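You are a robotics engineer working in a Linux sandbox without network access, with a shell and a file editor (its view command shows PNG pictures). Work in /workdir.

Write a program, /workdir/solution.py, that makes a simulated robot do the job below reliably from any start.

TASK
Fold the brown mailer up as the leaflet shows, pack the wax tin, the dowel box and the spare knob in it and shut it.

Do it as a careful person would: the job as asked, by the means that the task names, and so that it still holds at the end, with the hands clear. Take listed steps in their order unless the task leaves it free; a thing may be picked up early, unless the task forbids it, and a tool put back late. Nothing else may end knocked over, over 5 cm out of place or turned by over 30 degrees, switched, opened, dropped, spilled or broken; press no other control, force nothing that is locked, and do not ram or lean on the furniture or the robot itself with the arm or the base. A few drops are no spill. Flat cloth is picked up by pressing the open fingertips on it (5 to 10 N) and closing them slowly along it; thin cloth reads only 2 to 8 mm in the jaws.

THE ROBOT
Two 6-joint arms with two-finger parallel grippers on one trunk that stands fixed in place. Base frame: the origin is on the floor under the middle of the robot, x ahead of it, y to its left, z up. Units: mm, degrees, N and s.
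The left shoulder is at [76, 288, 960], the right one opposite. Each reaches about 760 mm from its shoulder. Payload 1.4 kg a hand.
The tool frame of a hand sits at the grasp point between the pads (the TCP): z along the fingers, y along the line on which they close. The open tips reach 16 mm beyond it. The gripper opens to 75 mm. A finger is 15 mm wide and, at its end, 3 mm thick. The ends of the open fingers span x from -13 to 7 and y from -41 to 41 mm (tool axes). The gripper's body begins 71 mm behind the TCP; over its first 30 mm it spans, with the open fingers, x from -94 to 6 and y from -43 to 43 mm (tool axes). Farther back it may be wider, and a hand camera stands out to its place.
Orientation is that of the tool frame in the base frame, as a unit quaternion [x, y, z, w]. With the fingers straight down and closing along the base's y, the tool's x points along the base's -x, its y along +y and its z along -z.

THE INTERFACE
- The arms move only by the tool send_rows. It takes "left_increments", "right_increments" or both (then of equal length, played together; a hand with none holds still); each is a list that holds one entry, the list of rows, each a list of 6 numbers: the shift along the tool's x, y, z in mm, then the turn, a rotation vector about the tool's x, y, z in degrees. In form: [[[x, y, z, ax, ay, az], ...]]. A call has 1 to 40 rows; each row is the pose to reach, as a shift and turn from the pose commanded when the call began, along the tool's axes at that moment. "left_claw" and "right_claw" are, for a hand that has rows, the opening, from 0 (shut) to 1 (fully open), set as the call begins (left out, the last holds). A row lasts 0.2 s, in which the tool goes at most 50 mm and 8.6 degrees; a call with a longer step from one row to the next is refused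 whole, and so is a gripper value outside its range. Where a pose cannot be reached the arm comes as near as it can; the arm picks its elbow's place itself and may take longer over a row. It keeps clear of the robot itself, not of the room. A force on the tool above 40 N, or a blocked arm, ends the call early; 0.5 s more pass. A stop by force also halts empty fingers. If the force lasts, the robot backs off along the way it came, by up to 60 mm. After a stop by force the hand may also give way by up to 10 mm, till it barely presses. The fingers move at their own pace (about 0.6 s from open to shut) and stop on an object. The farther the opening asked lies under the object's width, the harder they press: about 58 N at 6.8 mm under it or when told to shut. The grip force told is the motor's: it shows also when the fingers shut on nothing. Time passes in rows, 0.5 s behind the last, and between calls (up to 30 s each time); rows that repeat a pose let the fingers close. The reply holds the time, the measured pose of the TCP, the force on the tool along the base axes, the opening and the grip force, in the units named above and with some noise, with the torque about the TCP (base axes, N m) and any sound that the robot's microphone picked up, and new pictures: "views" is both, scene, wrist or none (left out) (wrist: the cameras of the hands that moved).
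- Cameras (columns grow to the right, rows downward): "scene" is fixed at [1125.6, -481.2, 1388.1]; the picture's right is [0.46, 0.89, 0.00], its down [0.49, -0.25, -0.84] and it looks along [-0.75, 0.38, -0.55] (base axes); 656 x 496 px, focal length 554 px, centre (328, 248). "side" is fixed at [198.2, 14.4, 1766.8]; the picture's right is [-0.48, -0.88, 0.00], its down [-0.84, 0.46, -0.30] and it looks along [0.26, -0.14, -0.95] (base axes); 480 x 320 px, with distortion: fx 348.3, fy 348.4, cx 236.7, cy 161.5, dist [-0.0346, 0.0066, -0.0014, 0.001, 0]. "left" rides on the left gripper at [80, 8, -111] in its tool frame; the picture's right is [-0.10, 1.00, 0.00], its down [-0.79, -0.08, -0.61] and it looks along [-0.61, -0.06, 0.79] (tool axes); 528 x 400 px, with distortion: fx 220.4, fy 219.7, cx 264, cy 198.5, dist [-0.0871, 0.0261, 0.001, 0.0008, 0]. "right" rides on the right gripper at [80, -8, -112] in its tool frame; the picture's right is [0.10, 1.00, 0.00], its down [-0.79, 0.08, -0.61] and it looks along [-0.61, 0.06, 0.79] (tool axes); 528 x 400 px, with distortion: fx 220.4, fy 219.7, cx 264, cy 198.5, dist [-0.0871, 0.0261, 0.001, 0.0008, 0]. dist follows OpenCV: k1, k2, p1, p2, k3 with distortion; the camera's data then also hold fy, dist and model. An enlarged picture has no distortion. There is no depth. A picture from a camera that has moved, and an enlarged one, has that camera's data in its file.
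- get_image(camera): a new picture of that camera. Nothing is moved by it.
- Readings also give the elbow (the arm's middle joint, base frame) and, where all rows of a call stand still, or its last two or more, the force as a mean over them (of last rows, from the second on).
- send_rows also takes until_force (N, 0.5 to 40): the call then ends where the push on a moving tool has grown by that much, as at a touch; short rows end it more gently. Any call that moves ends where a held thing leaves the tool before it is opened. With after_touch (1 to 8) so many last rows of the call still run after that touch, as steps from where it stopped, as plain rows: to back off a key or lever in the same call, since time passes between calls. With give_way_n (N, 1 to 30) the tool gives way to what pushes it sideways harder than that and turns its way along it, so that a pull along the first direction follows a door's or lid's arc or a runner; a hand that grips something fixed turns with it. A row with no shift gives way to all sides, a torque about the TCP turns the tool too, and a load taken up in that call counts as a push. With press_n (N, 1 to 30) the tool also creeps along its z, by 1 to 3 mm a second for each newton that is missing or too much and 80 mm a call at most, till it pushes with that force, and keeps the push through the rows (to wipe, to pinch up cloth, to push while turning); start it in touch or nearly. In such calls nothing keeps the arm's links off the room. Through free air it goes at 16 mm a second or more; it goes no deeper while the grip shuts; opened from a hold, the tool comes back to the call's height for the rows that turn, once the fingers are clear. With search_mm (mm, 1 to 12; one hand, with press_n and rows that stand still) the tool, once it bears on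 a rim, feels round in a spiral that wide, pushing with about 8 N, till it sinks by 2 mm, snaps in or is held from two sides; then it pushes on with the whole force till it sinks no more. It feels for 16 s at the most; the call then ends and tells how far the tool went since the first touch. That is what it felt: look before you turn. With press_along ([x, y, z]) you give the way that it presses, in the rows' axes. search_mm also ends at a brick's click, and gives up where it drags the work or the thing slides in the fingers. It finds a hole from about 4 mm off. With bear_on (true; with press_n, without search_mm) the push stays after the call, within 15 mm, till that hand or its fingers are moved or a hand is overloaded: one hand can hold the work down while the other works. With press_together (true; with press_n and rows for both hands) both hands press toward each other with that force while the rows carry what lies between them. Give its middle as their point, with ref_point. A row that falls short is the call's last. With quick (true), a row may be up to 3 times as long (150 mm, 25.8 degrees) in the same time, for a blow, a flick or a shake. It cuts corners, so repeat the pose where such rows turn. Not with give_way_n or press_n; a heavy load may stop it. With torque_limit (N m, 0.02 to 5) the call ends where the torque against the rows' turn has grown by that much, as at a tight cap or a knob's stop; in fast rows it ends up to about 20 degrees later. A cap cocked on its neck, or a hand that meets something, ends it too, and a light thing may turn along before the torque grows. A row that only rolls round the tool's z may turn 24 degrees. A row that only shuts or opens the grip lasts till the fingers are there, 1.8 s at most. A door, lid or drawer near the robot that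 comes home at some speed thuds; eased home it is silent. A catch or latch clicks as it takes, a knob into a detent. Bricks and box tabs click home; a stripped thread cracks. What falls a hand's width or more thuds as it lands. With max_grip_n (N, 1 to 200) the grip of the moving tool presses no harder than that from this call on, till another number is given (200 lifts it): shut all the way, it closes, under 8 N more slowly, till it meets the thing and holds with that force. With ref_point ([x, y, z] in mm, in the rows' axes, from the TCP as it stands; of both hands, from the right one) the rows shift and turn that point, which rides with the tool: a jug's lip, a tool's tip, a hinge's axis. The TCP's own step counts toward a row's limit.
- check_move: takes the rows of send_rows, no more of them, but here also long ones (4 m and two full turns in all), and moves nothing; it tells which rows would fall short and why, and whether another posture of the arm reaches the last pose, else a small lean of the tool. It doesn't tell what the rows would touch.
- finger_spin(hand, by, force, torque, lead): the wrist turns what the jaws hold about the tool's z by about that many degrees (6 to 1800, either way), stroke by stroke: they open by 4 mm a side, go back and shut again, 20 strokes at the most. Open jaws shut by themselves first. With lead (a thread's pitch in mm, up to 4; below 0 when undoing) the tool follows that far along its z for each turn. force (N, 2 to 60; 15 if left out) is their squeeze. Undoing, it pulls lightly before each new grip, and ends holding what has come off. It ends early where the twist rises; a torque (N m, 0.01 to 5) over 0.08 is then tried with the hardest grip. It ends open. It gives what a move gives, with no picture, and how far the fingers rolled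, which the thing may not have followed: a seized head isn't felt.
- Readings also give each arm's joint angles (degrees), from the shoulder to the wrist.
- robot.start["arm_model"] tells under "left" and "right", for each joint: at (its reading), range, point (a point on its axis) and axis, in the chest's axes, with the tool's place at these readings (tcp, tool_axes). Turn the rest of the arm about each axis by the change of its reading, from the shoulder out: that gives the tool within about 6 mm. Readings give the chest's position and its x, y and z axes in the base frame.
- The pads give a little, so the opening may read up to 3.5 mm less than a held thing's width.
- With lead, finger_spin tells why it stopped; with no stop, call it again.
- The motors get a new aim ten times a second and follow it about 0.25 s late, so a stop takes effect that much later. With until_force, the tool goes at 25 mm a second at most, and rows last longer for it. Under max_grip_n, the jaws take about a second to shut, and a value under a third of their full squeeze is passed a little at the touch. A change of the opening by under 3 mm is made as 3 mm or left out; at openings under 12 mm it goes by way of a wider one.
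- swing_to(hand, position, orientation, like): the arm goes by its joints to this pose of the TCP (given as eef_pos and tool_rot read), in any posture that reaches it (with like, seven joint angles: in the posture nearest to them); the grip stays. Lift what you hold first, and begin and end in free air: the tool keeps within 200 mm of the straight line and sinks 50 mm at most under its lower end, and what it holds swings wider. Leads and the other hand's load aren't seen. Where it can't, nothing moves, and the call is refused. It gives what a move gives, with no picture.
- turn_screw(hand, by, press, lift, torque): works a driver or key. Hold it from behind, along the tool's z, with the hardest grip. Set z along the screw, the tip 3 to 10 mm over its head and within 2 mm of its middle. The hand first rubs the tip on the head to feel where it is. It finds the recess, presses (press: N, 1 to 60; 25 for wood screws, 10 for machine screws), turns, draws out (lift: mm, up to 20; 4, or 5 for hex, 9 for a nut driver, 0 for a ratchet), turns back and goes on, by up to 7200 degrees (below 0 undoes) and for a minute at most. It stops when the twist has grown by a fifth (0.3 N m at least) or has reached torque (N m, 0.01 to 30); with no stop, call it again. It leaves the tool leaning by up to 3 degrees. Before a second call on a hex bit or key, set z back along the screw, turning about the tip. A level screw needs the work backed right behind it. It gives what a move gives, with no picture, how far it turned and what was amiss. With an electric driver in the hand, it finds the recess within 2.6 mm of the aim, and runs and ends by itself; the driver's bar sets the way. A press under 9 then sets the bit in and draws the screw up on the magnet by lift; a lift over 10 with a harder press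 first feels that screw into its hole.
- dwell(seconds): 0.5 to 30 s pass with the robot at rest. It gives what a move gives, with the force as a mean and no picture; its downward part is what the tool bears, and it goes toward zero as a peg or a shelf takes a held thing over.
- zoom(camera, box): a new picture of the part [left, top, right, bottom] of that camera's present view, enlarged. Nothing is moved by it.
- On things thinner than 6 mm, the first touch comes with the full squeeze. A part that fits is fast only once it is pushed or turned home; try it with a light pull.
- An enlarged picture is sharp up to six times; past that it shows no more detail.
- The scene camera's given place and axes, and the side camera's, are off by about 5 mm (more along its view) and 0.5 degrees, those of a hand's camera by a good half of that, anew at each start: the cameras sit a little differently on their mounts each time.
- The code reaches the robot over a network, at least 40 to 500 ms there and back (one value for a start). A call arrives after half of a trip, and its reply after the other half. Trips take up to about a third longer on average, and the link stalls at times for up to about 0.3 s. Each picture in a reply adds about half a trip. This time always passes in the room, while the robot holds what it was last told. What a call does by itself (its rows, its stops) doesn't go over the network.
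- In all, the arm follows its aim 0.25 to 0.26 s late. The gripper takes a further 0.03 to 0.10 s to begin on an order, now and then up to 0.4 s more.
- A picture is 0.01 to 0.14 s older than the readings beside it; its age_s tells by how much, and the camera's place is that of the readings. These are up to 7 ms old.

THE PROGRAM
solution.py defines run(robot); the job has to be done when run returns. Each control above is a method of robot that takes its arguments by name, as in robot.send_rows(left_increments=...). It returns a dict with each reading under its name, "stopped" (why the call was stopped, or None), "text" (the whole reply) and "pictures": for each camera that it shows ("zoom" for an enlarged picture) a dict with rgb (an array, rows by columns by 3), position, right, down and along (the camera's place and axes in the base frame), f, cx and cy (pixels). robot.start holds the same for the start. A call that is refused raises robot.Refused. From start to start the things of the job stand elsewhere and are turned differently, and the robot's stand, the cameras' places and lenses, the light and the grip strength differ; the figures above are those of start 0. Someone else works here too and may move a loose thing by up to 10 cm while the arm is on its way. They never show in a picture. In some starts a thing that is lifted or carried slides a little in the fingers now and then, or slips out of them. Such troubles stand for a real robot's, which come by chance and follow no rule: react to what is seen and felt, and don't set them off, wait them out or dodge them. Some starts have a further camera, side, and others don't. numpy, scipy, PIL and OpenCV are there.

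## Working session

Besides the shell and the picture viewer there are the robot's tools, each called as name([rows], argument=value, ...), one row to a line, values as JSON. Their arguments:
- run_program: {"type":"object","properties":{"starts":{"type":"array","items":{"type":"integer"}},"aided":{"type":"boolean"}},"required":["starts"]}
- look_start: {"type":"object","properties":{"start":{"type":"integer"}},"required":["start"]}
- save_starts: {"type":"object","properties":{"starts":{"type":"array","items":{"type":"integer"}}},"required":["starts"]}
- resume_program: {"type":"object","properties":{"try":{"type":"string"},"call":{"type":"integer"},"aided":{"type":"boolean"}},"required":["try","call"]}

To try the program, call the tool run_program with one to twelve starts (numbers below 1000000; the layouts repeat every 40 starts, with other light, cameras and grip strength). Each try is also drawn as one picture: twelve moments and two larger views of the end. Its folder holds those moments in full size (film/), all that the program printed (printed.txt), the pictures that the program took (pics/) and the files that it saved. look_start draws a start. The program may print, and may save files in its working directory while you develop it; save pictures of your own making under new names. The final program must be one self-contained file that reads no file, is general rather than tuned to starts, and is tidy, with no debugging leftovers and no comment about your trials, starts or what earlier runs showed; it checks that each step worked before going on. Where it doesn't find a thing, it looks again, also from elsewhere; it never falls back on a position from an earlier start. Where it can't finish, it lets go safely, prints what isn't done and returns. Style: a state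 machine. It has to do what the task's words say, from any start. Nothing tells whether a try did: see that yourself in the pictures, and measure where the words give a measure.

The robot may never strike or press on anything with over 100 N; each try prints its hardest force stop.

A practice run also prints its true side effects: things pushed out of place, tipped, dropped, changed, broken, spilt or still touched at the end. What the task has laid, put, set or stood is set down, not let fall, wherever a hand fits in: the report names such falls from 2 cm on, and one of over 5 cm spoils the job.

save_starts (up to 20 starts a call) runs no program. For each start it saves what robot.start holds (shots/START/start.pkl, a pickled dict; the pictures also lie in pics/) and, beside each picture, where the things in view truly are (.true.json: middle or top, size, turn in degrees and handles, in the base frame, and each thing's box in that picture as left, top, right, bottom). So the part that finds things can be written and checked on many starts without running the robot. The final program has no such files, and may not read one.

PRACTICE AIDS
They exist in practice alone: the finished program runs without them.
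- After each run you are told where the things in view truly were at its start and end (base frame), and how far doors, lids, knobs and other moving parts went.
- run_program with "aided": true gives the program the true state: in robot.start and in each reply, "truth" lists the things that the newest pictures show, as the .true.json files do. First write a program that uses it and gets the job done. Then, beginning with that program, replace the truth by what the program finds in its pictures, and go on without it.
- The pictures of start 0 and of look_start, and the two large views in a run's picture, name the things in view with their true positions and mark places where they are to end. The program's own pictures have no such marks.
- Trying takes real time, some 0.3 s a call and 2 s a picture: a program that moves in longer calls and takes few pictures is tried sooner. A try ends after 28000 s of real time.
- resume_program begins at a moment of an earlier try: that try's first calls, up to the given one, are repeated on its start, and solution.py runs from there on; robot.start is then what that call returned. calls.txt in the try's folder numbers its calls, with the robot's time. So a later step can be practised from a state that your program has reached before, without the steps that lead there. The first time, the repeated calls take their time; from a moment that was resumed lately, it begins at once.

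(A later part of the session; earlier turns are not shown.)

```bash
cd /workdir; cat src/40_job.py; cat dev/exp.py
```

```text
# ------------------------------------------------------------------ the job

MIDDLE = vec(390, 20, 770)  # of the room in which the mailer is worked on
FOLDING = Place(385, 0, -90)  # where the mailer stands from the ears on, with its front toward the robot
LATCHED = {OUTER: 89.5, TOP: 87, INNER: 93}
PLEASING = .35  # the least agreement between the mailer and the pictures


class Stuck(Exception):
    """The job cannot go on."""


def lookout(hand, variant=0):
    """From where a hand's camera looks at the mailer."""
    camera, lean, distance = ((118, 28, 465), (152, 24, 440), (97, 34, 410))[variant]
    return viewpoint(MIDDLE, distance, leaning(camera * OUTWARD[hand], lean))


def astray(box, goal, distance, turn):
    return np.linalg.norm(box.origin - goal.origin) > distance or abs(wrap(box.yaw - goal.yaw)) > turn


class Job:
    """The state machine. A state that finds its goal met names the next one; else it works, looks and stays."""

    def __init__(self, robot):
        self.rig = Rig(robot)
        self.eyes, self.mailer = Eyes(self.rig), Mailer()
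        self.edge = None  # the x of the table's near edge
        self.leaflet = np.zeros((0, 3))
        self.fixes = []  # what the pictures of the flat blank tell of the cameras
        self.sights, self.table_sights = [], []  # the newest pictures of the mailer, and of the table
        self.things, self.packed = {}, []  # where the things on the table are, and those in the mailer
        self.unsure = {}  # the creases that have been worked on since the last look, and the range of each
        self.taken = None  # the grasp of the thing that is carried, and where it was taken
        self.tries = Counter()

    def run(self):
        state = self.survey
        try:
            while state:
                try:
                    state = state()
                except (Trouble, self.rig.robot.Refused) as trouble:
                    print(f'In "{state.__name__}": {trouble}.')
                    self.recover()
            print('The mailer is folded, packed and shut.')
        except Stuck as stuck:
            self.free_hands()
            print(f'Not done: could not {stuck}; the mailer is not packed and shut.')

    def attempt(self, what, tries, creases=()):
        """Counts a try at something. The creases that it moves are given with their lowest, likely and highest angle."""
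        self.tries[what] += 1
        if self.tries[what] > tries:
            raise Stuck(what)
        self.unsure.update(creases)

    # ---- looking

    def glance(self, hands, reach=35):
        """Follows the mailer in new pictures, from these hands as they are and from the fixed cameras."""
        mailer = copy.deepcopy(self.mailer)
        for crease, (_, likely, _) in self.unsure.items():
            mailer[crease] = likely
        points = np.r_[mailer.points(), self.mailer.points()]
        self.sights = [self.eyes.take_close(camera, points) for camera in (*hands, *self.eyes.stands)]
        return self.accept(mailer, reach)

    def accept(self, mailer, reach):
        spans = {crease: (low, high) for crease, (low, _, high) in self.unsure.items()}
        if track(mailer, self.sights, reach, spans) < PLEASING:
            return False
        self.mailer, self.unsure = mailer, {}
        self.note_obstacles()
        return True

    def look(self, reach=35):
        """Takes the hands away and finds the mailer, from elsewhere and on the whole table if need be."""
        self.rig.swing_apart({hand: lookout(hand) for hand in HANDS})
        if self.glance(HANDS, reach):
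            return
        for variant in range(3):
            self.rig.swing_apart({hand: lookout(hand, variant) for hand in HANDS})
            self.sights = [self.eyes.take(camera) for camera in (*HANDS, *self.eyes.stands)]
            mailer = copy.deepcopy(self.mailer)
            for crease, angles in self.unsure.items():
                mailer[crease] = angles[(1, 0, 2)[variant]]
            find_anywhere(mailer, self.sights, SLACK)
            if self.accept(mailer, 30):
                return
        raise Stuck('find the mailer')

    def look_for_things(self):
        """Finds the things that aren't packed yet, looking from further places until all are seen."""
        missing, sights = [name for name in BERTHS if name not in self.packed and name not in self.things], []
        for x, y, lean in ((400, 340, 16), (600, 300, 24), (420, 120, 18), (420, 500, 22)):
            if not missing:
                break
            self.rig.swing_apart({hand: viewpoint(vec(x, y * OUTWARD[hand], TABLE), 410, leaning(
                165 * OUTWARD[hand], lean)) for hand in HANDS})
            sights += [self.eyes.take(camera) for camera in (*HANDS, *(() if sights else self.eyes.stands))]
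            found = {name: find_thing(name, sights) for name in missing}
            self.things.update({name: place for name, place in found.items() if place})
            missing = [name for name in missing if name not in self.things]
            self.table_sights = sights
        if missing:
            raise Stuck(f'find the {missing[0]}')
        self.note_obstacles()

    def note_obstacles(self, but=None):
        self.rig.obstacles = np.concatenate(
            [self.mailer.points(), self.leaflet] + [body(name, place) for name, place in self.things.items() if name != but])

    # ---- getting out of trouble

    def free_hands(self):
        """Puts a carried thing back, opens the jaws and draws the hands away."""
        rig = self.rig
        steps = []
        if self.taken and rig.loaded:
            grasp, at = self.taken
            steps += [lambda: rig.swing(grasp.hand, over(at, grasp, LOW)), lambda: set_down(rig, at, grasp)]
        for hand in HANDS:
            steps += [lambda hand=hand: self.release(hand)]
        for step in steps + [lambda: rig.swing_apart({hand: lookout(hand) for hand in HANDS})]:
            try:
                step()
            except (Trouble, rig.robot.Refused):
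                pass
        self.taken = None

    def release(self, hand):
        rig = self.rig
        rig.loaded.discard(hand)
        rig.goal[hand] = rig.here(hand)
        if rig.goal[hand].at[2] < TABLE + 230:
            rig.grip(hand, min(OPEN, rig.width(hand) + 18), hold=2)
            rig.shift(hand, 25 * Z - 55 * rig.goal[hand].axes[:, 2])

    def recover(self):
        while True:
            self.attempt('keep the arms from being stopped', 12)
            self.free_hands()
            try:
                return self.look(60) if self.edge else None
            except (Trouble, self.rig.robot.Refused):
                pass

    # ---- getting ready

    def survey(self):
        """Finds the flat blank with cameras that are not yet calibrated."""
        self.attempt('find the blank', 5)
        turn, self.edge = self.tries['find the blank'], None
        if turn == 1:
            sights = [self.eyes.develop(camera, picture) for camera, picture in self.rig.robot.start['pictures'].items()]
        else:
            self.rig.swing_apart({hand: lookout(hand, turn % 3) for hand in HANDS})
            sights = [self.eyes.take(camera) for camera in (*HANDS, *self.eyes.stands)]
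        stands = [sight for sight in sights if sight.camera not in HANDS]
        find_anywhere(self.mailer, sights if turn > 2 else stands, ROUGH_SLACK if turn > 2 else STAND_DOUBT[18:])
        fixes = [self.eyes.fix(self.mailer, sight, 9 * (sight.camera in HANDS)) for sight in sights]
        self.leaflet = find_leaflet(sights)
        self.sights = [sight for sight, fix in zip(sights, fixes) if fix]
        self.fixes = [fix for fix in fixes if fix]
        return self.calibrate if len(self.fixes) > 1 else self.survey

    def calibrate(self):
        """Looks at the blank from many postures of each arm, which tells where the hands truly are."""
        rig, eyes, fixes = self.rig, self.eyes, self.fixes
        self.attempt('calibrate the arms', 3)
        eyes.adjust(self.mailer, fixes)
        self.note_obstacles()

        def add(camera):
            sight = eyes.take(camera)
            fix = eyes.fix(self.mailer, sight, 9 if sum(fix.mount.camera == camera for fix in fixes) < 3 else 3)
            if fix:
                fixes.append(fix)
                self.sights.append(sight)
                eyes.adjust(self.mailer, fixes)

        for hand in HANDS:
            rig.park(OTHER[hand])
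            for aim in tour(rig, hand, self.mailer.box.at(*HUB)) + [lookout(hand)]:
                rig.swing(hand, aim, OPEN, hold=2)
                add(hand)
        rig.swing_apart({hand: lookout(hand) for hand in HANDS})
        for camera in (*HANDS, *eyes.stands):
            add(camera)
        good = Counter(fix.mount.camera for fix, miss in zip(fixes, eyes.adjust(self.mailer, fixes)) if miss < 6)
        if min(good[hand] for hand in HANDS) < 12 or sum(good.values()) < .85 * len(fixes):
            return self.survey
        self.edge, self.leaflet = find_edge(self.sights), find_leaflet(self.sights[-12:])
        return self.clear

    def prying_place(self):
        """Where the blank lies while its long walls are raised, with its front away from the robot."""
        return Place(max(410, self.edge + 120), 110, 100)

    def out_of_the_way(self, at, name):
        """By how much a thing at this point clears the room that the blank and the hands need."""
        hubs = [place.at(*HUB) for place in between(self.mailer.box, self.prying_place(), HUB)]
        hubs += [vec(self.edge + 110, hub[1], TABLE) for hub in hubs] + [vec(380, 150, TABLE)]
        return min(cdist([at], hubs).min() - 250 - ACROSS[name] / 2, abs(at[1]) - 405)

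    def clear(self):
        """Sets the three things aside, where the blank does not sweep them and they can be taken later."""
        self.look_for_things()
        for name, place in self.things.items():
            self.note_obstacles(but=name)
            if self.out_of_the_way(place.origin, name) < 0 or self.packing_grasp(name, place)[1] < 12:
                self.attempt(f'set the {name} aside', 4)
                self.set_aside(name)
                return self.clear
        self.look()
        return self.align

    # ---- moving the things

    def packing_grasp(self, name, place):
        return best_grasp(self.rig, name, place, self.rig.obstacles, [BERTHS[name][2]])

    def fetch(self, name, choose):
        """Looks at the thing from close by, and picks it up with the grasp that choose gives for its place."""
        rig = self.rig
        self.note_obstacles(but=name)
        place = self.things.pop(name)
        for _ in range(3):
            grasp, ease = choose(name, place)
            if ease < 3:
                raise Trouble(f'no hand gets at the {name}')
            rig.swing(grasp.hand, over(place.origin, grasp, OVER_WALLS), OPEN)
            rig.go(grasp.hand, over(place.origin, grasp, LOW - 4), hold=2)
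            seen = find_thing(name, [self.eyes.take(grasp.hand)], place.origin)
            if seen is None:
                raise Trouble(f'the {name} is not where it was')
            if not astray(seen, place, 12, 10):
                grasp = grasp._replace(camera=grasp.camera + wrap(seen.yaw - place.yaw))
                self.taken = grasp, seen.origin
                pick_up(rig, seen.origin, grasp)
                return grasp, seen
            place = seen
        raise Trouble(f'the {name} does not stay put')

    def free_spot(self, name, hand):
        """A place on the bare table, out of the way and apart from the other things."""
        others = [place.origin for other, place in self.things.items() if other != name] + [vec(0, 0, 0)]
        rim = np.c_[rings(25, 60), np.zeros(24)]

        def merit(at):
            bare = np.max([sample(bare_table(sight), sight.project(at + rim)) for sight in self.table_sights], 0)
            return (min(self.out_of_the_way(at, name), 15) + min(cdist([at], others).min() - 135, 0)
                    - 100 * (bare < .5).mean() - np.linalg.norm(at[:2] - (430, 430 * OUTWARD[hand])) / 15)

        xs = np.arange(max(330, self.edge + 70), 560, 20)
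        return max(grid(xs, OUTWARD[hand] * np.arange(415, 500, 15), [TABLE]), key=merit)

    def set_aside(self, name):
        rig = self.rig
        grasp, place = self.fetch(name, lambda name, place: best_grasp(
            rig, name, place, rig.obstacles, (22, 10, 0, 30, 38, -12, -24), endwise=True))
        spot = self.free_spot(name, grasp.hand)
        turned = lambda camera: Place(*spot[:2], place.yaw + camera - grasp.camera if name == DOWELS else 0)

        def merit(camera):
            later = self.packing_grasp(name, turned(camera))[1] if name == DOWELS else np.inf
            return min(ease(rig, spot, grasp._replace(camera=camera), rig.obstacles), later) - abs(
                wrap(camera - grasp.camera)) / 60

        camera = max(np.arange(45, 230, 15) * OUTWARD[grasp.hand], key=merit)
        rig.swing(grasp.hand, over(spot, grasp._replace(camera=camera), LOW))
        set_down(rig, spot, grasp._replace(camera=camera))
        self.things[name], self.taken = turned(camera), None

    # ---- folding

    def align(self):
        """Slides and turns the flat blank to where its front wall can be lifted."""
        goal = self.prying_place()
        if not astray(self.mailer.box, goal, 25, 7):
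            return self.pry
        self.attempt('turn the blank', 14)
        places, touches = plan_drag(self.rig, self.mailer.box, goal, self.edge)
        drag(self.rig, places, touches)
        self.mailer.box = places[-1]
        self.look(70)
        return self.align

    def pry(self):
        """Gives the front wall its first bend."""
        if self.mailer[FRONT] > 15:
            return self.raise_front
        box = self.mailer.box
        if astray(box, self.prying_place(), 70, 18) or box.at(*HUB)[0] < self.edge + 45:
            return self.align
        self.attempt('lift the front wall', 8, {FRONT: (0, 12, 50)})
        pry_front(self.rig, LEFT, box)
        self.look()
        return self.pry

    def raise_front(self):
        if self.mailer[FRONT] > 45:
            return self.raise_back
        if self.mailer[FRONT] < 12:
            return self.pry
        self.attempt('raise the front wall', 4, {FRONT: (0, 62, 100)})
        push_front_up(self.rig, LEFT, self.mailer.box)
        self.look()
        return self.raise_front

    def raise_back(self):
        """Folds the back wall and, in the same grip, turns the mailer most of the way round."""
        if self.mailer[BACK] > 45:
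            return self.turn
        rig, box = self.rig, self.mailer.box
        self.attempt('raise the back wall', 3, {FRONT: (10, 42, 100), BACK: (0, 71, 100)})
        depth = take_front(rig, LEFT, box, PRY_X, self.mailer[FRONT])
        self.mailer.box = box = carry(rig, LEFT, box, Place(max(420, self.edge + 120), 110, 100))
        fold_back(rig, LEFT, box, depth)
        self.mailer.box = carry(rig, LEFT, box, Place(max(365, self.edge + 70), 170, -105))
        let_go(rig, LEFT, 50)
        self.look()
        return self.raise_back

    def turn(self):
        """Brings the mailer to the middle, with its front toward the robot."""
        if not astray(self.mailer.box, FOLDING, 25, 8):
            return self.square_front
        self.bring_back()
        return self.turn

    def bring_back(self):
        box, front = self.mailer.box, self.mailer[FRONT]
        self.attempt('bring the mailer to the middle', 6, {FRONT: (front - 25, front, 100)})
        hand = LEFT if box.origin[1] > -30 else RIGHT
        take_front(self.rig, hand, box, side_of(box, hand) * PRY_X, front)
        self.mailer.box = carry(self.rig, hand, box, FOLDING)
        let_go(self.rig, hand, 50)
        self.look()

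    def square_front(self):
        if self.mailer[FRONT] > 78:
            return self.ears
        box = self.mailer.box
        self.attempt('fold the front wall upright', 3, {FRONT: (20, 88, 110)})
        pin_side(self.rig, RIGHT, box)
        crease_front(self.rig, LEFT, box, self.mailer[FRONT])
        lift_off(self.rig, RIGHT)
        self.look()
        return self.square_front

    def ears(self):
        rig, box = self.rig, self.mailer.box
        for hand in HANDS:
            side = side_of(box, hand)
            ears = [(end, (ear, side)) for end, ear in ((1, BACK_EAR), (-1, FRONT_EAR)) if self.mailer[ear, side] < 80]
            if ears:
                self.attempt(f'fold the {hand} ears', 3,
                             {FRONT: (60, 84, 100), **{ear: (-20, 91, 130) for _, ear in ears}})
                depth = hold_front(rig, OTHER[hand], box, self.mailer[FRONT])
                rig.go(OTHER[hand], holding(box, OTHER[hand], depth, 80))
                for end, _ in ears:
                    fold_ear(rig, hand, box, end, self.mailer[BACK] if end > 0 else 80)
                let_go(rig, OTHER[hand], 40)
                self.look()
                return self.ears
        return self.square_back

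    def square_back(self):
        if self.mailer[BACK] > 81:
            return self.sides
        box = self.mailer.box
        self.attempt('fold the back wall upright', 3, {BACK: (50, 84, 100)})
        hold_front(self.rig, LEFT, box, self.mailer[FRONT])
        raise_lid(self.rig, RIGHT, box, self.mailer[BACK])
        let_go(self.rig, LEFT, 40)
        self.look()
        return self.square_back

    def sides(self):
        rig, box = self.rig, self.mailer.box
        for hand in (RIGHT, LEFT):
            side = side_of(box, hand)
            if self.mailer[OUTER, side] < 82 or self.mailer[TOP, side] + self.mailer[INNER, side] < 165:
                self.attempt(f'roll the {hand} side wall in', 3, {
                    (OUTER, side): (0, 89.5, 95), (TOP, side): (0, 87, 90), (INNER, side): (0, 93, 105),
                    FRONT: (75, 90, 95), BACK: (75, 88, 95)})
                hold_side(rig, OTHER[hand], box)
                roll_side(rig, hand, box)
                let_go(rig, OTHER[hand], 40)
                self.look()
                return self.sides
        return self.pack

    # ---- packing and shutting

    def pack(self):
        name = next((name for name in BERTHS if name not in self.packed), None)
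        if astray(self.mailer.box, FOLDING, 35, 12):
            self.bring_back()
            return self.pack
        if name is None:
            return self.wings
        self.look_for_things()
        self.attempt(f'pack the {name}', 6)
        self.note_obstacles(but=name)
        if self.packing_grasp(name, self.things[name])[1] < 6:
            self.set_aside(name)
            return self.pack
        rig, (x, y, _) = self.rig, BERTHS[name]
        grasp, _ = self.fetch(name, self.packing_grasp)
        box, hand = self.mailer.box, grasp.hand
        grasp = grasp._replace(camera=box.yaw - 90)
        rig.swing(hand, over(box.at(side_of(box, hand) * 200, y), grasp, LOW))
        rig.go(hand, over(box.at(side_of(box, hand) * 160, y), grasp, OVER_WALLS), over(box.at(x, y), grasp, OVER_WALLS),
               hold=2)
        if not self.glance([hand], 20) or astray(self.mailer.box, box, 20, 10):
            raise Trouble('the mailer is not where it was')
        set_down(rig, self.mailer.box.at(x, y, 1.6), grasp._replace(camera=self.mailer.box.yaw - 90))
        self.taken = None
        self.look()
        place = find_thing(name, self.sights, self.mailer.box.at(x, y), 60)
        if place and (abs(self.mailer.box.local(place.origin)[:2]) < (80, 45)).all():
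            self.packed.append(name)
        return self.pack

    def tilt(self):
        """How far the lid is on its way from upright to shut."""
        return self.mailer[BACK] + self.mailer[LID] - 90

    def wings(self):
        rig, box = self.rig, self.mailer.box
        for hand in (RIGHT, LEFT):
            wing = WING, side_of(box, hand)
            if self.mailer[wing] < 82:
                self.attempt(f'fold the {hand} wing', 3, {LID: (-25, 0, 25), wing: (0, 95, 130)})
                take_tuck(rig, OTHER[hand], box, self.tilt())
                fold_wing(rig, hand, box)
                leave_tuck(rig, OTHER[hand], box)
                self.look()
                return self.wings
        return self.tuck

    def tuck(self):
        if self.mailer[TUCK] > 50:
            return self.shut
        box = self.mailer.box
        self.attempt('fold the tuck flap', 3, {LID: (-35, -5, 25), TUCK: (-10, 66, 110)})
        take_tuck(self.rig, RIGHT, box, self.tilt())
        crease_tuck(self.rig, RIGHT, box)
        self.look()
        return self.tuck

    def shut(self):
        if self.tilt() > 85 and self.mailer[TUCK] > 80:
            return None
        self.attempt('shut the lid', 4, {LID: (-20, 90, 92), TUCK: (40, 89, 125)})
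        tuck_in(self.rig, RIGHT, self.mailer.box, self.tilt(), self.mailer[TUCK])
        self.look()
        return self.shut


def run(robot):
    Job(robot).run()
def run(robot):
    job = resume(robot, '060_start3', 328); rig = job.rig; box = job.mailer.box
    Dev.film = 'scene'; Dev.chunk = 6
    for hand in (RIGHT, LEFT):
        hold_side(rig, OTHER[hand], box)
        Dev.film = 'scene ' + OTHER[hand]
        roll_side(rig, hand, box)
        Dev.film = 'scene'
        let_go(rig, OTHER[hand], 30)
        job.unsure = {(k, side_of(box, hand)): (0, v, 105) for k, v in LATCHED.items()}; job.look(); box = job.mailer.box
```

```bash
cd /workdir; cat src/22_mailer.py; cat dev/aid.py; cat dev/l.sh dev/r.sh dev/sub.py
```

```text
# ------------------------------------------------------------------ seeing the mailer

FRONT, BACK, LID, TUCK = 'front wall', 'back wall', 'lid', 'tuck flap'
FRONT_EAR, BACK_EAR, WING, OUTER, TOP, INNER = 'front ear', 'back ear', 'wing', 'outer wall', 'wall top', 'inner wall'
Panel = namedtuple('Panel', 'parent pivot axis outline')


def cut_panels():
    """The blank's panels, each with its crease. Those that come in pairs are named with their side."""
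    def both_sides(half):
        return [(x, y) for x, y in half] + [(-x, y) for x, y in half[::-1]]

    corner = [(61.3 + 22 * cos(angle), 247.2 + 22 * sin(angle)) for angle in range(0, 91, 18)]
    notch = [(11 * cos(angle), 11 * sin(angle) - 109.3) for angle in (0, 45, 80)]
    ear = [(93.4, 57.7), (143, 57.7), (145.5, 60.5), (145.5, 92), (120, 106), (93.4, 108.5)]
    wing = [(87.4, 216), (133.4, 200), (133.4, 165), (130, 152), (122, 139), (112, 125.5), (100, 115.5), (87.4, 111)]
    panels = {'base': Panel(None, None, None, both_sides([(95.7, -56), (95.7, 56)])),
              FRONT: Panel('base', -56 * Y, -X, both_sides([(93.4, -56), (93.4, -109.3)] + notch)),
              BACK: Panel('base', 56 * Y, X, both_sides([(93.4, 56), (93.4, 110.1)])),
              LID: Panel(BACK, 110.1 * Y, X, both_sides([(87.4, 110.1), (87.4, 219.6)])),
              TUCK: Panel(LID, 219.6 * Y, X, both_sides([(83.3, 219.6)] + corner))}
    for side in (1, -1):
        for name, parent, outline in (
                (FRONT_EAR, FRONT, [(x, -y) for x, y in ear]), (BACK_EAR, BACK, ear), (WING, LID, wing),
                (OUTER, 'base', [(95.7, -56), (149.8, -56), (149.8, 56), (95.7, 56)]),
                (TOP, (OUTER, side), [(149.8, -54), (154.6, -54), (154.6, 54), (149.8, 54)]),
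                (INNER, (TOP, side), [(154.6, -53.5), (207.7, -51), (207.7, 51), (154.6, 53.5)])):
            panels[name, side] = Panel(parent, side * outline[0][0] * X, -side * Y, [(side * x, y) for x, y in outline])
    return panels


class Blank:
    """The flat blank as the cameras need it: a map of its panels and points along their edges."""

    CORNER = vec(-215, -115)

    def __init__(self, spacing=7):
        self.panels = cut_panels()
        self.index = {name: k for k, name in enumerate(self.panels)}
        self.moves = np.eye(len(self.panels))  # which panel goes along with which crease
        self.map = np.full((780, 860), -1, np.int16)
        edges = []
        for k, panel in enumerate(self.panels.values()):
            if panel.parent:
                self.moves[k] += self.moves[self.index[panel.parent]]
            outline = np.array(panel.outline, np.float32)
            cv2.fillPoly(self.map, [np.rint((outline - self.CORNER) * 2).astype(np.int32)], k)
            turning = np.sign(cv2.contourArea(outline, oriented=True))
            for start, end in zip(outline, np.roll(outline, -1, 0)):
                count, (dx, dy) = round(np.linalg.norm(end - start) / spacing), turning * unit(end - start)
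                edges += [(k, *(start + (end - start) * (n + .5) / count), 0, dy, -dx, 0) for n in range(count)]
        edges = np.array(edges)
        self.owners, self.points, self.outward = edges[:, 0].astype(int), edges[:, 1:4], edges[:, 4:]

    def panel_at(self, points):
        cells = np.clip((points[..., :2] - self.CORNER) * 2 + .5, 0, (859, 779)).astype(int)
        return self.map[cells[..., 1], cells[..., 0]]


BLANK = Blank()
Edges = namedtuple('Edges', 'owners points pixels across scale bare')
SLACK = vec(1, 1, 1, .15, .15, .15)  # how far off a calibrated camera may be


class Mailer:
    """What is known of the mailer: x, y and yaw of its base, then the angle of each crease."""

    def __init__(self):
        self.state = np.zeros(2 + len(BLANK.panels))

    def __getitem__(self, crease):
        return self.state[2 + BLANK.index[crease]]

    def __setitem__(self, crease, angle):
        self.state[2 + BLANK.index[crease]] = angle

    @property
    def box(self):
        return Place(*self.state[:3])

    @box.setter
    def box(self, place):
        self.state[:3] = *place.origin[:2], wrap(place.yaw)

    def frames(self):
        """The axes and the origin of the blank's frame, as each panel has carried it along."""
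        axes, origins = [self.box.axes], [self.box.at(0, 0, .8)]
        for panel, angle in zip(list(BLANK.panels.values())[1:], self.state[3:]):
            parent, turn = BLANK.index[panel.parent], spin(panel.axis * angle)
            axes.append(axes[parent] @ turn)
            origins.append(origins[parent] + axes[parent] @ (panel.pivot - turn @ panel.pivot))
        return np.array(axes), np.array(origins)

    def points(self):
        """Points along the panels' edges and on their faces."""
        axes, origins = self.frames()
        points, owners = np.r_[BLANK.points, BLANK.points - 25 * BLANK.outward], np.tile(BLANK.owners, 2)
        keep = np.r_[np.ones(len(BLANK.owners), bool), (BLANK.panel_at(points) == owners)[len(BLANK.owners):]]
        return (origins[owners] + np.einsum('nij,nj->ni', axes[owners], points))[keep]

    @staticmethod
    def cast(frames, eye, rays):
        """The panel that each ray meets first, or -1, and at what depth."""
        axes, origins = frames
        start, local = np.einsum('kij,ki->kj', axes, eye - origins)[:, None], rays @ axes
        depth = -start[..., 2] / (local[..., 2] + 1e-12)
        met = BLANK.panel_at(start + local * depth[..., None]) == np.arange(len(axes))[:, None]
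        depth = np.where(met & (depth > 0), depth, np.inf)
        return np.where(np.isfinite(depth.min(0)), depth.argmin(0), -1), depth.min(0)

    def shadow(self, sight, spacing=20):
        """Points spread over the mailer as it looks from the sight's side, with weight 1, and around it, with -1."""
        way = unit(self.box.origin - sight.position)
        right = unit(np.cross(way, X))
        span = around(0, 320, spacing)
        eye = self.box.origin - 1e4 * way
        rays = self.box.origin + grid(span, span) @ np.array([right, np.cross(way, right)]) - eye
        panel, depth = self.cast(self.frames(), eye, rays)
        depth = np.where(panel >= 0, depth, minimum_filter(depth.reshape(len(span), -1), 3).ravel())
        near = np.isfinite(depth)
        return eye + rays[near] * depth[near, None], np.where(panel[near] >= 0, 1., -1.)

    def edges(self, sight, frames):
        """The points on the panels' edges that the sight should show. Bare ones have no card behind them."""
        owners = BLANK.owners
        axes = frames[0][owners]
        points = frames[1][owners] + np.einsum('nij,nj->ni', axes, BLANK.points)
        outward, normal = np.einsum('nij,nj->ni', axes, BLANK.outward), axes[:, :, 2]
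        pixels, toward = sight.project(points), points - sight.position
        along = sight.project(points + np.cross(normal, outward)) - pixels
        across = along[:, ::-1] * (1, -1) / (np.linalg.norm(along, axis=1, keepdims=True) + 1e-9)
        across *= np.sign(((sight.project(points + outward) - pixels) * across).sum(1, keepdims=True))
        depth = toward @ sight.axes[:, 2]
        facing = abs((toward * normal).sum(1)) / np.linalg.norm(toward, axis=1)
        seen = np.flatnonzero((depth > 40) & (facing > .15) & (pixels > 3).all(1)
                              & (pixels < np.array(sight.tint.shape[::-1]) - 4).all(1))
        owners, points, normal, pixels, across, depth = (
            values[seen] for values in (owners, points, normal, pixels, across, depth))
        scale = sight.lens[0, 0] / depth
        probe = across * np.maximum(2, 2 * scale)[:, None]
        panel, met = self.cast(frames, sight.position, sight.rays(np.r_[pixels - probe / 2, pixels + probe]))
        (inner, outer), (inner_depth, _) = np.split(panel, 2), np.split(met, 2)
        stands_out = (outer < 0) | (abs((frames[0][outer, :, 2] * normal).sum(1)) < cos(20))
        seen = ((inner == owners) | (inner_depth > depth - 1)) & stands_out
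        rim = .8 * normal * np.sign(((sight.project(points + normal) - pixels) * across).sum(1, keepdims=True))
        points = points + rim * (outer < 0)[:, None]
        return Edges(owners[seen], points[seen], sight.project(points[seen]), across[seen], scale[seen], outer[seen] < 0)


def trace(sight, edges, reach):
    """For each edge point: how far off across it the picture has its edge, how clearly, and whether it is hidden."""
    reach = int(max(2, reach * np.median(edges.scale)))
    width = max(3, reach // 3)
    steps = np.arange(-reach - width - 1, reach + width + 2)
    along = edges.across[:, None, ::-1] * (1, -1) * max(1.5, width / 2)
    line = edges.pixels[:, None] + edges.across[:, None] * steps[:, None]
    tint, light = (sample(image, np.array([line - along, line, line + along]), -2.).mean(0)
                   for image in (sight.tint, sight.light))

    def sides(profile):
        windows = np.lib.stride_tricks.sliding_window_view(profile, width, 1).mean(2)
        return windows[:, :-width - 1], windows[:, width + 1:]

    (tint_in, tint_out), (light_in, light_out) = sides(tint), sides(light)
    robot = ((tint_out < GREY_TINT) & (light_out < -.35)) | (light_out < -1.5)
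    contrast = np.where(edges.bare[:, None], (tint_in - tint_out) / CARD_TINT,
                        abs(light_in - light_out) / .2 * (tint_out > CARD_TINT / 2))
    contrast = contrast * ((tint_in > CARD_TINT / 2) & ~robot)
    before, peak, after = contrast[:, :-2], contrast[:, 1:-1], contrast[:, 2:]
    steps = np.arange(-reach, reach + 1)
    clarity = np.minimum(peak, 1) * ((peak >= before) & (peak >= after)) * np.exp(-.5 * (steps / reach) ** 2)
    best = np.arange(len(clarity)), clarity.argmax(1)
    fraction = .5 * (before - after)[best] / np.minimum((before - 2 * peak + after)[best], -1e-6)
    hidden = (tint_in[:, 1] < GREY_TINT) | robot[:, -2]
    return steps[best[1]] + np.clip(fraction, -.5, .5), clarity[best], hidden


def agreement(mailer, sights, reach=2.5):
    """Edge by edge, how well the sights bear the mailer out (about -1 to 1), and the panel that it belongs to."""
    frames, votes, owners = mailer.frames(), [np.zeros(0)], [np.zeros(0, int)]
    for sight in sights:
        edges = mailer.edges(sight, frames)
        if len(edges.owners):
            _, clarity, hidden = trace(sight, edges, reach)
            clear = ramp(clarity, .15, .55)
            votes.append(np.where(edges.bare, 2 * clear - 1, clear - .3)[~hidden])
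            owners.append(edges.owners[~hidden])
    return np.concatenate(votes), np.concatenate(owners)


def cover(mailer, sights):
    """The area of card that the mailer covers in the sights, less that of table, in square mm."""
    axes, origins = mailer.frames()
    corners = [origins[k] + np.array(panel.outline) @ axes[k, :, :2].T for k, panel in enumerate(BLANK.panels.values())]
    area = 0
    for sight in sights:
        mask = np.zeros(sight.card.shape, np.uint8)
        for outline in corners:
            cv2.fillPoly(mask, [np.clip(sight.project(outline) * 8, -2e4, 2e4).astype(np.int32)], 1, shift=3)
        scale = sight.lens[0, 0] / np.linalg.norm(origins[0] - sight.position)
        area += cv2.mean(sight.card, mask)[0] * cv2.countNonZero(mask) / scale ** 2
    return area


def misfit(mailer, sight, reach):
    """The offsets of the edges in pixels, their weights, and how they go with the mailer's state and the camera's."""
    axes, origins = frames = mailer.frames()
    edges = mailer.edges(sight, frames)
    if not len(edges.owners):
        return np.zeros(0), np.zeros(0), np.zeros((0, len(mailer.state) + 6))
    offsets, clarity, _ = trace(sight, edges, reach)
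    pull = np.stack([((sight.project(edges.points + axis) - edges.pixels) * edges.across).sum(1)
                     for axis in (X, Y, Z)], 1)
    turning = lambda pivot: np.cross(edges.points - pivot, pull) * RAD
    slopes = [pull[:, 0], pull[:, 1], turning(origins[0]) @ Z]
    for k, panel in list(enumerate(BLANK.panels.values()))[1:]:
        slopes.append(turning(origins[k] + axes[k] @ panel.pivot) @ axes[k] @ panel.axis * BLANK.moves[edges.owners, k])
    spread = np.maximum(.5, max(.5, reach / 3) * edges.scale)
    weights = ramp(clarity, .2, .7) * np.where(edges.bare, 1, .5)
    return offsets / spread, weights, np.c_[np.array(slopes).T, -pull, -turning(sight.position)] / spread[:, None]


def fit(mailer, sights, spread, slack, reaches):
    """Draws the mailer, and the cameras as far as their slack lets them, to the edges in the sights.

    Spread is the doubt in each part of the mailer's state. Returns the information on all that was fitted.
    """
    size = len(mailer.state)
    prior = 1 / np.r_[spread, np.tile(slack, len(sights))] ** 2
    moved = np.zeros(len(prior))
    for reach in reaches:
        parts = [misfit(mailer, sight, reach) for sight in sights]
        offsets, weights, slopes = (np.concatenate(values) for values in zip(*parts))
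        slopes = np.c_[slopes[:, :size], block_diag(*[part[2][:, size:] for part in parts])]
        step = np.zeros(len(prior))
        for tolerance in (4, 3, 2, 1.5, 1.5, 1.5):
            trust = weights / (1 + ((offsets - slopes @ step) / tolerance) ** 2) ** 2 / 5
            information = slopes.T @ (slopes * trust[:, None])
            step = np.linalg.solve(information + np.diag(prior), slopes.T @ (trust * offsets) - prior * moved)
        moved += step
        mailer.state += step[:size]
        for sight, by in zip(sights, step[size:].reshape(-1, 6)):
            sight.nudge(by)
    return information


def find_roughly(mailer, sights, reach, turn):
    """Puts the mailer where, within that reach and turn, it covers the card best."""
    evidence = []
    for sight in sights:
        points, weights = mailer.shadow(sight)
        evidence.append((sight, sight.card, mailer.box.local(points), weights))
    while max(reach, 3 * turn) > 8:
        step, (x, y, yaw) = min(14, max(reach, 3 * turn) / 5), mailer.state[:3]
        mailer.box, _ = sweep(evidence, around(x, reach, step), around(y, reach, step), around(yaw, turn, step / 2))
        reach, turn = step, step / 2


def aim_roughly(mailer, sight, turn):
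    """Turns the sight, by so much at most about each axis, so that the mailer covers the card best."""
    points, weights = mailer.shadow(sight, 14)
    turns = grid(*[around(0, turn, 1.5)] * 3)
    turned = sight.position + (points - sight.position) @ Rotation.from_rotvec(turns, degrees=True).as_matrix()
    sight.nudge(np.r_[0, 0, 0, turns[np.argmax(sample(sight.card, sight.project(turned)) @ weights)]])


def find_crease(mailer, sights, crease, low, high):
    """Sets the crease to the angle between low and high that the sights bear out best."""
    length = 160 if crease in (BACK, LID) else 50
    angles = np.linspace(low, high, 2 + int((high - low) * RAD * length / 4.5))
    scores = []
    for mailer[crease] in angles:
        scores.append(agreement(mailer, sights, 3)[0].sum() + cover(mailer, sights) / 50)
    mailer[crease] = angles[np.argmax(scores)]


def find_anywhere(mailer, sights, slack):
    """Searches the table for the mailer, whose creases are known. Its outline looks alike from several sides."""
    found = []
    for yaw in range(0, 360, 60):
        trial, views = copy.deepcopy(mailer), [copy.copy(sight) for sight in sights]
        trial.box = Place(420, 0, yaw)
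        find_roughly(trial, views, 280, 30)
        fit(trial, views, doubt(30, .1), slack, (16, 10, 6, 4))
        found.append((agreement(trial, views)[0].sum(), trial.box))
    mailer.box = max(found, key=lambda pair: pair[0])[1]


def doubt(place, creases):
    return np.r_[place, place, place / 3, np.full(len(BLANK.panels) - 1, creases)]


def track(mailer, sights, reach, creases):
    """Finds the mailer within that reach of where it is thought to be, and these creases within their ranges.

    Returns how well the sights then agree with it.
    """
    for reach in (reach, 15) if creases else (reach,):
        find_roughly(mailer, sights, reach, reach / 3)
        fit(mailer, sights, doubt(15, 1), SLACK, (8, 5, 3))
        for crease, span in creases.items():
            find_crease(mailer, sights, crease, *span)
    fit(mailer, sights, doubt(10, 4), SLACK, (5, 3, 2, 2))
    votes, _ = agreement(mailer, sights)
    return votes.sum() / (len(votes) + 20)


# ================= dev overlay
import sys, pickle, os, time
np.set_printoptions(precision=1, suppress=True, linewidth=220)
LOG = open('log.txt', 'w')
_print = print
def log(*a): _print(*a, file=LOG, flush=True)
def print(*a): _print(*a); log('>>', *a)
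NAMES={FRONT:'front wall',BACK:'back wall',LID:'lid',TUCK:'tuck flap'}
for _n,_s in (('right',1),('left',-1)):
    for _k,_v in ((FRONT_EAR,'front ear'),(BACK_EAR,'back ear'),(WING,'lid wing'),(OUTER,'outer wall'),(TOP,'wall top'),(INNER,'inner wall')): NAMES[_k,_s]=_n+' '+_v
SH={k:''.join(w[0] for w in v.split()) if ' ' in v else v for k,v in NAMES.items()}
class Dev:
    chunk = 4; focus = lambda job: job.mailer.points(); n = 0; truth = {}; said = {}; film = ''; verbose = True; job = None; t0 = time.time(); looks = 0; pics = []; override = True; stop = None; offset = None; shown = {}
_call, _play = Rig.call, Rig.play
def take(r):
    for t in r.get('truth') or []: Dev.truth[t['name'].replace('brown mailer ', '')] = dict(t, n=Dev.n)
def call(s, control, **k):
    r = _call(s, control, **k); Dev.n += 1; take(r)
    if control == 'send_rows':
        x = [l[:110] for l in r['text'].split('\n') if l and not l.startswith(('left_', 'right_', 'chest', 'clock', 'left joints', 'right joints', 'stops so', 'stopped'))]
        if x or r['stopped']: log('   text', Dev.n, (r['stopped'] or '')[:150], *x)
    return r
def changes():
    m = Dev.truth.get('brown mailer'); out = '%d,%d,%d' % (*m['centre'][:2], m['yaw']) if m else ''
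    for k, n in NAMES.items():
        t = Dev.truth.get(n)
        if t and abs(t['now']-Dev.said.get(n, 0)) > 1.5: out += ' %s=%.0f' % (SH[k], t['now']); Dev.said[n] = t['now']
    return out
def shoot(s):
    for c in Dev.film.split():
        take = Dev.job.eyes.develop; Dev.job.eyes.develop = lambda c, p: cv2.imwrite('f%d_%s.jpg' % (Dev.n, c), p['rgb'][..., ::-1])
        try: Dev.job.eyes.take_close(c, Dev.focus(Dev.job))
        finally: del Dev.job.eyes.develop
def play(s, rows, o):
    f = sys._getframe(1); last = ''
    while f.f_code.co_name in ('move', 'go', 'grip', 'shift', 'swing', 'swing_apart', 'park', 'press_down', 'lift_off', 'back_off', 'let_go', 'take_front'): last = f.f_code.co_name; f = f.f_back
    tag = '%s.%s' % (f.f_code.co_name[:10], last)
    if Dev.film and len(rows) > Dev.chunk and last not in ('swing', 'park', 'swing_apart') and o.get('max_grip_n') is None:
        for k in range(0, len(rows), Dev.chunk):
            _play(s, rows[k:k + Dev.chunk], o)
            if k + Dev.chunk < len(rows):
                shoot(s); log('  .', Dev.n, ' ', *['%s w%.0f %s F%s' % (h[0], s.width(h), Dev.job.mailer.box.local(s.here(h, s.goal[h].point).at).round().astype(int), s.force(h).round().astype(int)) for h in rows[0]], changes())
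        rows = []; hands = [h for h in HANDS if h + '_increments' in o]
    else: hands = list(rows[0])
    try: rows and _play(s, rows, o)
    finally:
        if last not in ('swing', 'park', 'swing_apart'):
            shoot(s)
            log('  .', Dev.n, tag, *['%s w%.0f e%s F%s' % (h[0], s.width(h), (s.here(h, s.goal[h].point).at-s.goal[h].at).round().astype(int), s.force(h).round().astype(int)) for h in hands], changes() if Dev.film else '')
Rig.call, Rig.play = call, play
def pack_sight(s):
    return dict(camera=s.camera, picture={k: (cv2.imencode('.png', v)[1] if k == 'rgb' else v) for k, v in s.picture.items()}, tint=s.table_tint, pose=s.first, mount=tuple(s.mount))
_develop = Eyes.develop
def develop(self, camera, picture):
    s = _develop(self, camera, picture); s.picture = picture; s.first = (s.position, s.axes); s.n = Dev.n
    if not Dev.job.edge: dump('cal', dict(sight=pack_sight(s), truth=Dev.truth))
    return s
Eyes.develop = develop
def dump(name, x):
    with open(name + '.pkl', 'ab') as f: pickle.dump(x, f)
_accept = Job.accept
def accept(job, mailer, reach):
    before, unsure, t0 = mailer.state.copy(), dict(job.unsure), time.time(); global track
    _track = track; got = []
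    def tr(*a): got.append(_track(*a)); return got[0]
    track = tr
    try: ok = _accept(job, mailer, reach)
    finally: track = _track
    first = min(s.n for s in job.sights); Dev.looks += 1
    fresh = {n: t for n, t in Dev.truth.items() if t['n'] >= first}
    dump('looks', dict(k=Dev.looks, n=Dev.n, before=before, unsure=unsure, reach=reach, after=mailer.state.copy(), truth=Dev.truth, fresh=list(fresh), sights=[pack_sight(s) for s in job.sights], offset=Dev.offset))
    out = 'LOOK %d n%d t%d q%.2f %.0f,%.0f,%.1f' % (Dev.looks, Dev.n, job.rig.reading['clock'], got[0], *mailer.state[:3])
    if 'brown mailer' in fresh:
        t = fresh['brown mailer']; true = vec(*t['centre'][:2], t['yaw']); d = mailer.state[:3] - true; d[2] = wrap(d[2])
        if Dev.offset is None and ok: Dev.offset = d.copy(); out += ' offset%s' % d
        d = d - (Dev.offset if Dev.offset is not None else 0); out += ' d%s' % d
        if Dev.override and (np.abs(d).max() > 7 or not ok) and not t.get('tilt'): mailer.state[:3] -= d; out += ' POSE!'
    for k, n in NAMES.items():
        if n in fresh:
            now = fresh[n]['now']; e = mailer[k] - now
            if abs(e) > 4 or abs(now - Dev.shown.get(k, 0)) > 3: out += ' %s=%.0f%+.0f' % (SH[k], now, e); Dev.shown[k] = now
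            if Dev.override and (abs(e) > 9 or not ok): mailer[k] = now; out += '!'
        elif k in unsure or abs(mailer[k] - Dev.shown.get(k, 0)) > 3: out += ' %s~%.0f' % (SH[k], mailer[k]); Dev.shown[k] = mailer[k]
    if Dev.override and 'brown mailer' in fresh and not fresh['brown mailer'].get('tilt'): job.mailer, job.unsure, ok = mailer, {}, True; job.note_obstacles()
    log(out, '(%.0fs)' % (time.time() - t0)); return ok
Job.accept = accept
_find_thing = find_thing
def find_thing(name, sights, *a):
    p = _find_thing(name, sights, *a); t = Dev.truth.get(name)
    dump('things', dict(name=name, args=a, truth=t, sights=[pack_sight(s) for s in sights]))
    log('  thing', name, len(sights), p and '%.0f,%.0f,%.0f' % (*p.origin[:2], p.yaw), *([p.origin[:2] - t['centre'][:2] - (Dev.offset[:2] if Dev.offset is not None else 0), 'yaw%.0f' % wrap(p.yaw - t['yaw']) if name == DOWELS else ''] if p and t else [t and t['centre']])); return p
find_thing.__name__ = 'find_thing'
STATES = 'survey calibrate clear align pry raise_front raise_back turn square_front ears square_back sides pack wings tuck shut'.split()
def snapshot(job):
    r = job.rig
    return dict(sent=r.sent, goal={h: tuple(g) for h, g in r.goal.items()}, reading={k: v for k, v in r.reading.items() if k not in ('pictures', 'text', 'truth')}, errors=job.eyes.errors, tints=job.eyes.tints, state=job.mailer.state, edge=job.edge, leaflet=job.leaflet, things={n: (*p.origin[:2], p.yaw) for n, p in job.things.items()}, packed=job.packed, unsure=job.unsure, tries=job.tries, dev=(Dev.truth, Dev.offset, Dev.looks, Dev.shown))
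def wrap_state(name):
    f = getattr(Job, name)
    def g(job):
        if Dev.stop and name in Dev.stop.split(): log('stop at', name, Dev.n); dump('state', (Dev.n, name, snapshot(job))); return None
        if getattr(Dev, 'last', None) != Dev.n: dump('state', (Dev.n, name, snapshot(job))); Dev.last = Dev.n
        n = Dev.n
        try: return f(job)
        finally:
            if Dev.n > n: log('STATE %s %d..%d t%d real%d' % (name, n, Dev.n, job.rig.reading['clock'], time.time() - Dev.t0))
            if name == 'calibrate' and job.edge:
                m = job.eyes.adjust(job.mailer, job.fixes); log('cal edge', job.edge, Counter(f.mount.camera for f in job.fixes), 'miss', np.percentile(m, (50, 90, 100)))
    g.__name__ = name; setattr(Job, name, g)
for _n in STATES:
    if hasattr(Job, _n): wrap_state(_n)
def begin(robot):
    take(robot.start); Dev.job = Job(robot); return Dev.job
def resume(robot, run, n):
    with open(f'/workdir/runs/{run}/state.pkl', 'rb') as f:
        while True:
            k, name, x = pickle.load(f)
            if k == n: break
    first = pickle.load(open(f'/workdir/runs/{run}/start.pkl', 'rb')); now = dict(robot.start); robot.start.update(first); Dev.n = n
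    pickle.dump(first, open('start.pkl', 'wb'))
    job = Dev.job = Job(robot); r = job.rig; r.reading = x['reading']; r.sent, r.goal = x['sent'], {h: Aim(*g) for h, g in x['goal'].items()}
    for c, e in x['errors'].items(): job.eyes.errors[c][:] = e
    job.eyes.tints, job.mailer.state, job.edge, job.packed, job.unsure, job.tries = x['tints'], x['state'], x['edge'], x['packed'], x['unsure'], x['tries']
    r.adrift = set(); job.leaflet = x['leaflet']; job.things = {k: Place(*p) for k, p in x['things'].items()}; Dev.truth, Dev.offset, Dev.looks, Dev.shown = x['dev']; job.note_obstacles()
    job.survey = getattr(job, name); return job
def guard(f):
    def g(robot):
        if robot.start.get('clock', 1) == 0: pickle.dump(dict(robot.start), open('start.pkl', 'wb'))
        try: f(robot)
        except Exception as e:
            import traceback; log(''.join('%s:%d ' % (t.name, t.lineno) for t in traceback.extract_tb(e.__traceback__)), repr(e))
        log('END n%d t%d real%d' % (Dev.n, Dev.job.rig.reading['clock'], time.time() - Dev.t0))
    return g
# usage: l.sh N [all]  - the log of the N newest runs
for d in $(ls -d /workdir/runs/* | sort -V | tail -${1:-1}); do echo "## $(basename $d)"; if [ -z "$2" ]; then grep -v '^  \.' $d/log.txt; else cat $d/log.txt; fi | cut -c1-210; done
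# usage: r.sh RUN from to - the move lines of a run between two calls
awk -v a=$2 -v b=$3 '$1=="." && $2>=a && $2<=b {$1="";print} $1=="text" && $2>=a && $2<=b' /workdir/runs/$1/log.txt | cut -c1-190
def sub(f,a,b):
    f='/workdir/'+f if '/' in f else [x for x in __import__('glob').glob('/workdir/src/*.py') if f in x][0]
    s=open(f).read(); assert s.count(a)==1,(f,a,s.count(a)); open(f,'w').write(s.replace(a,b))
```

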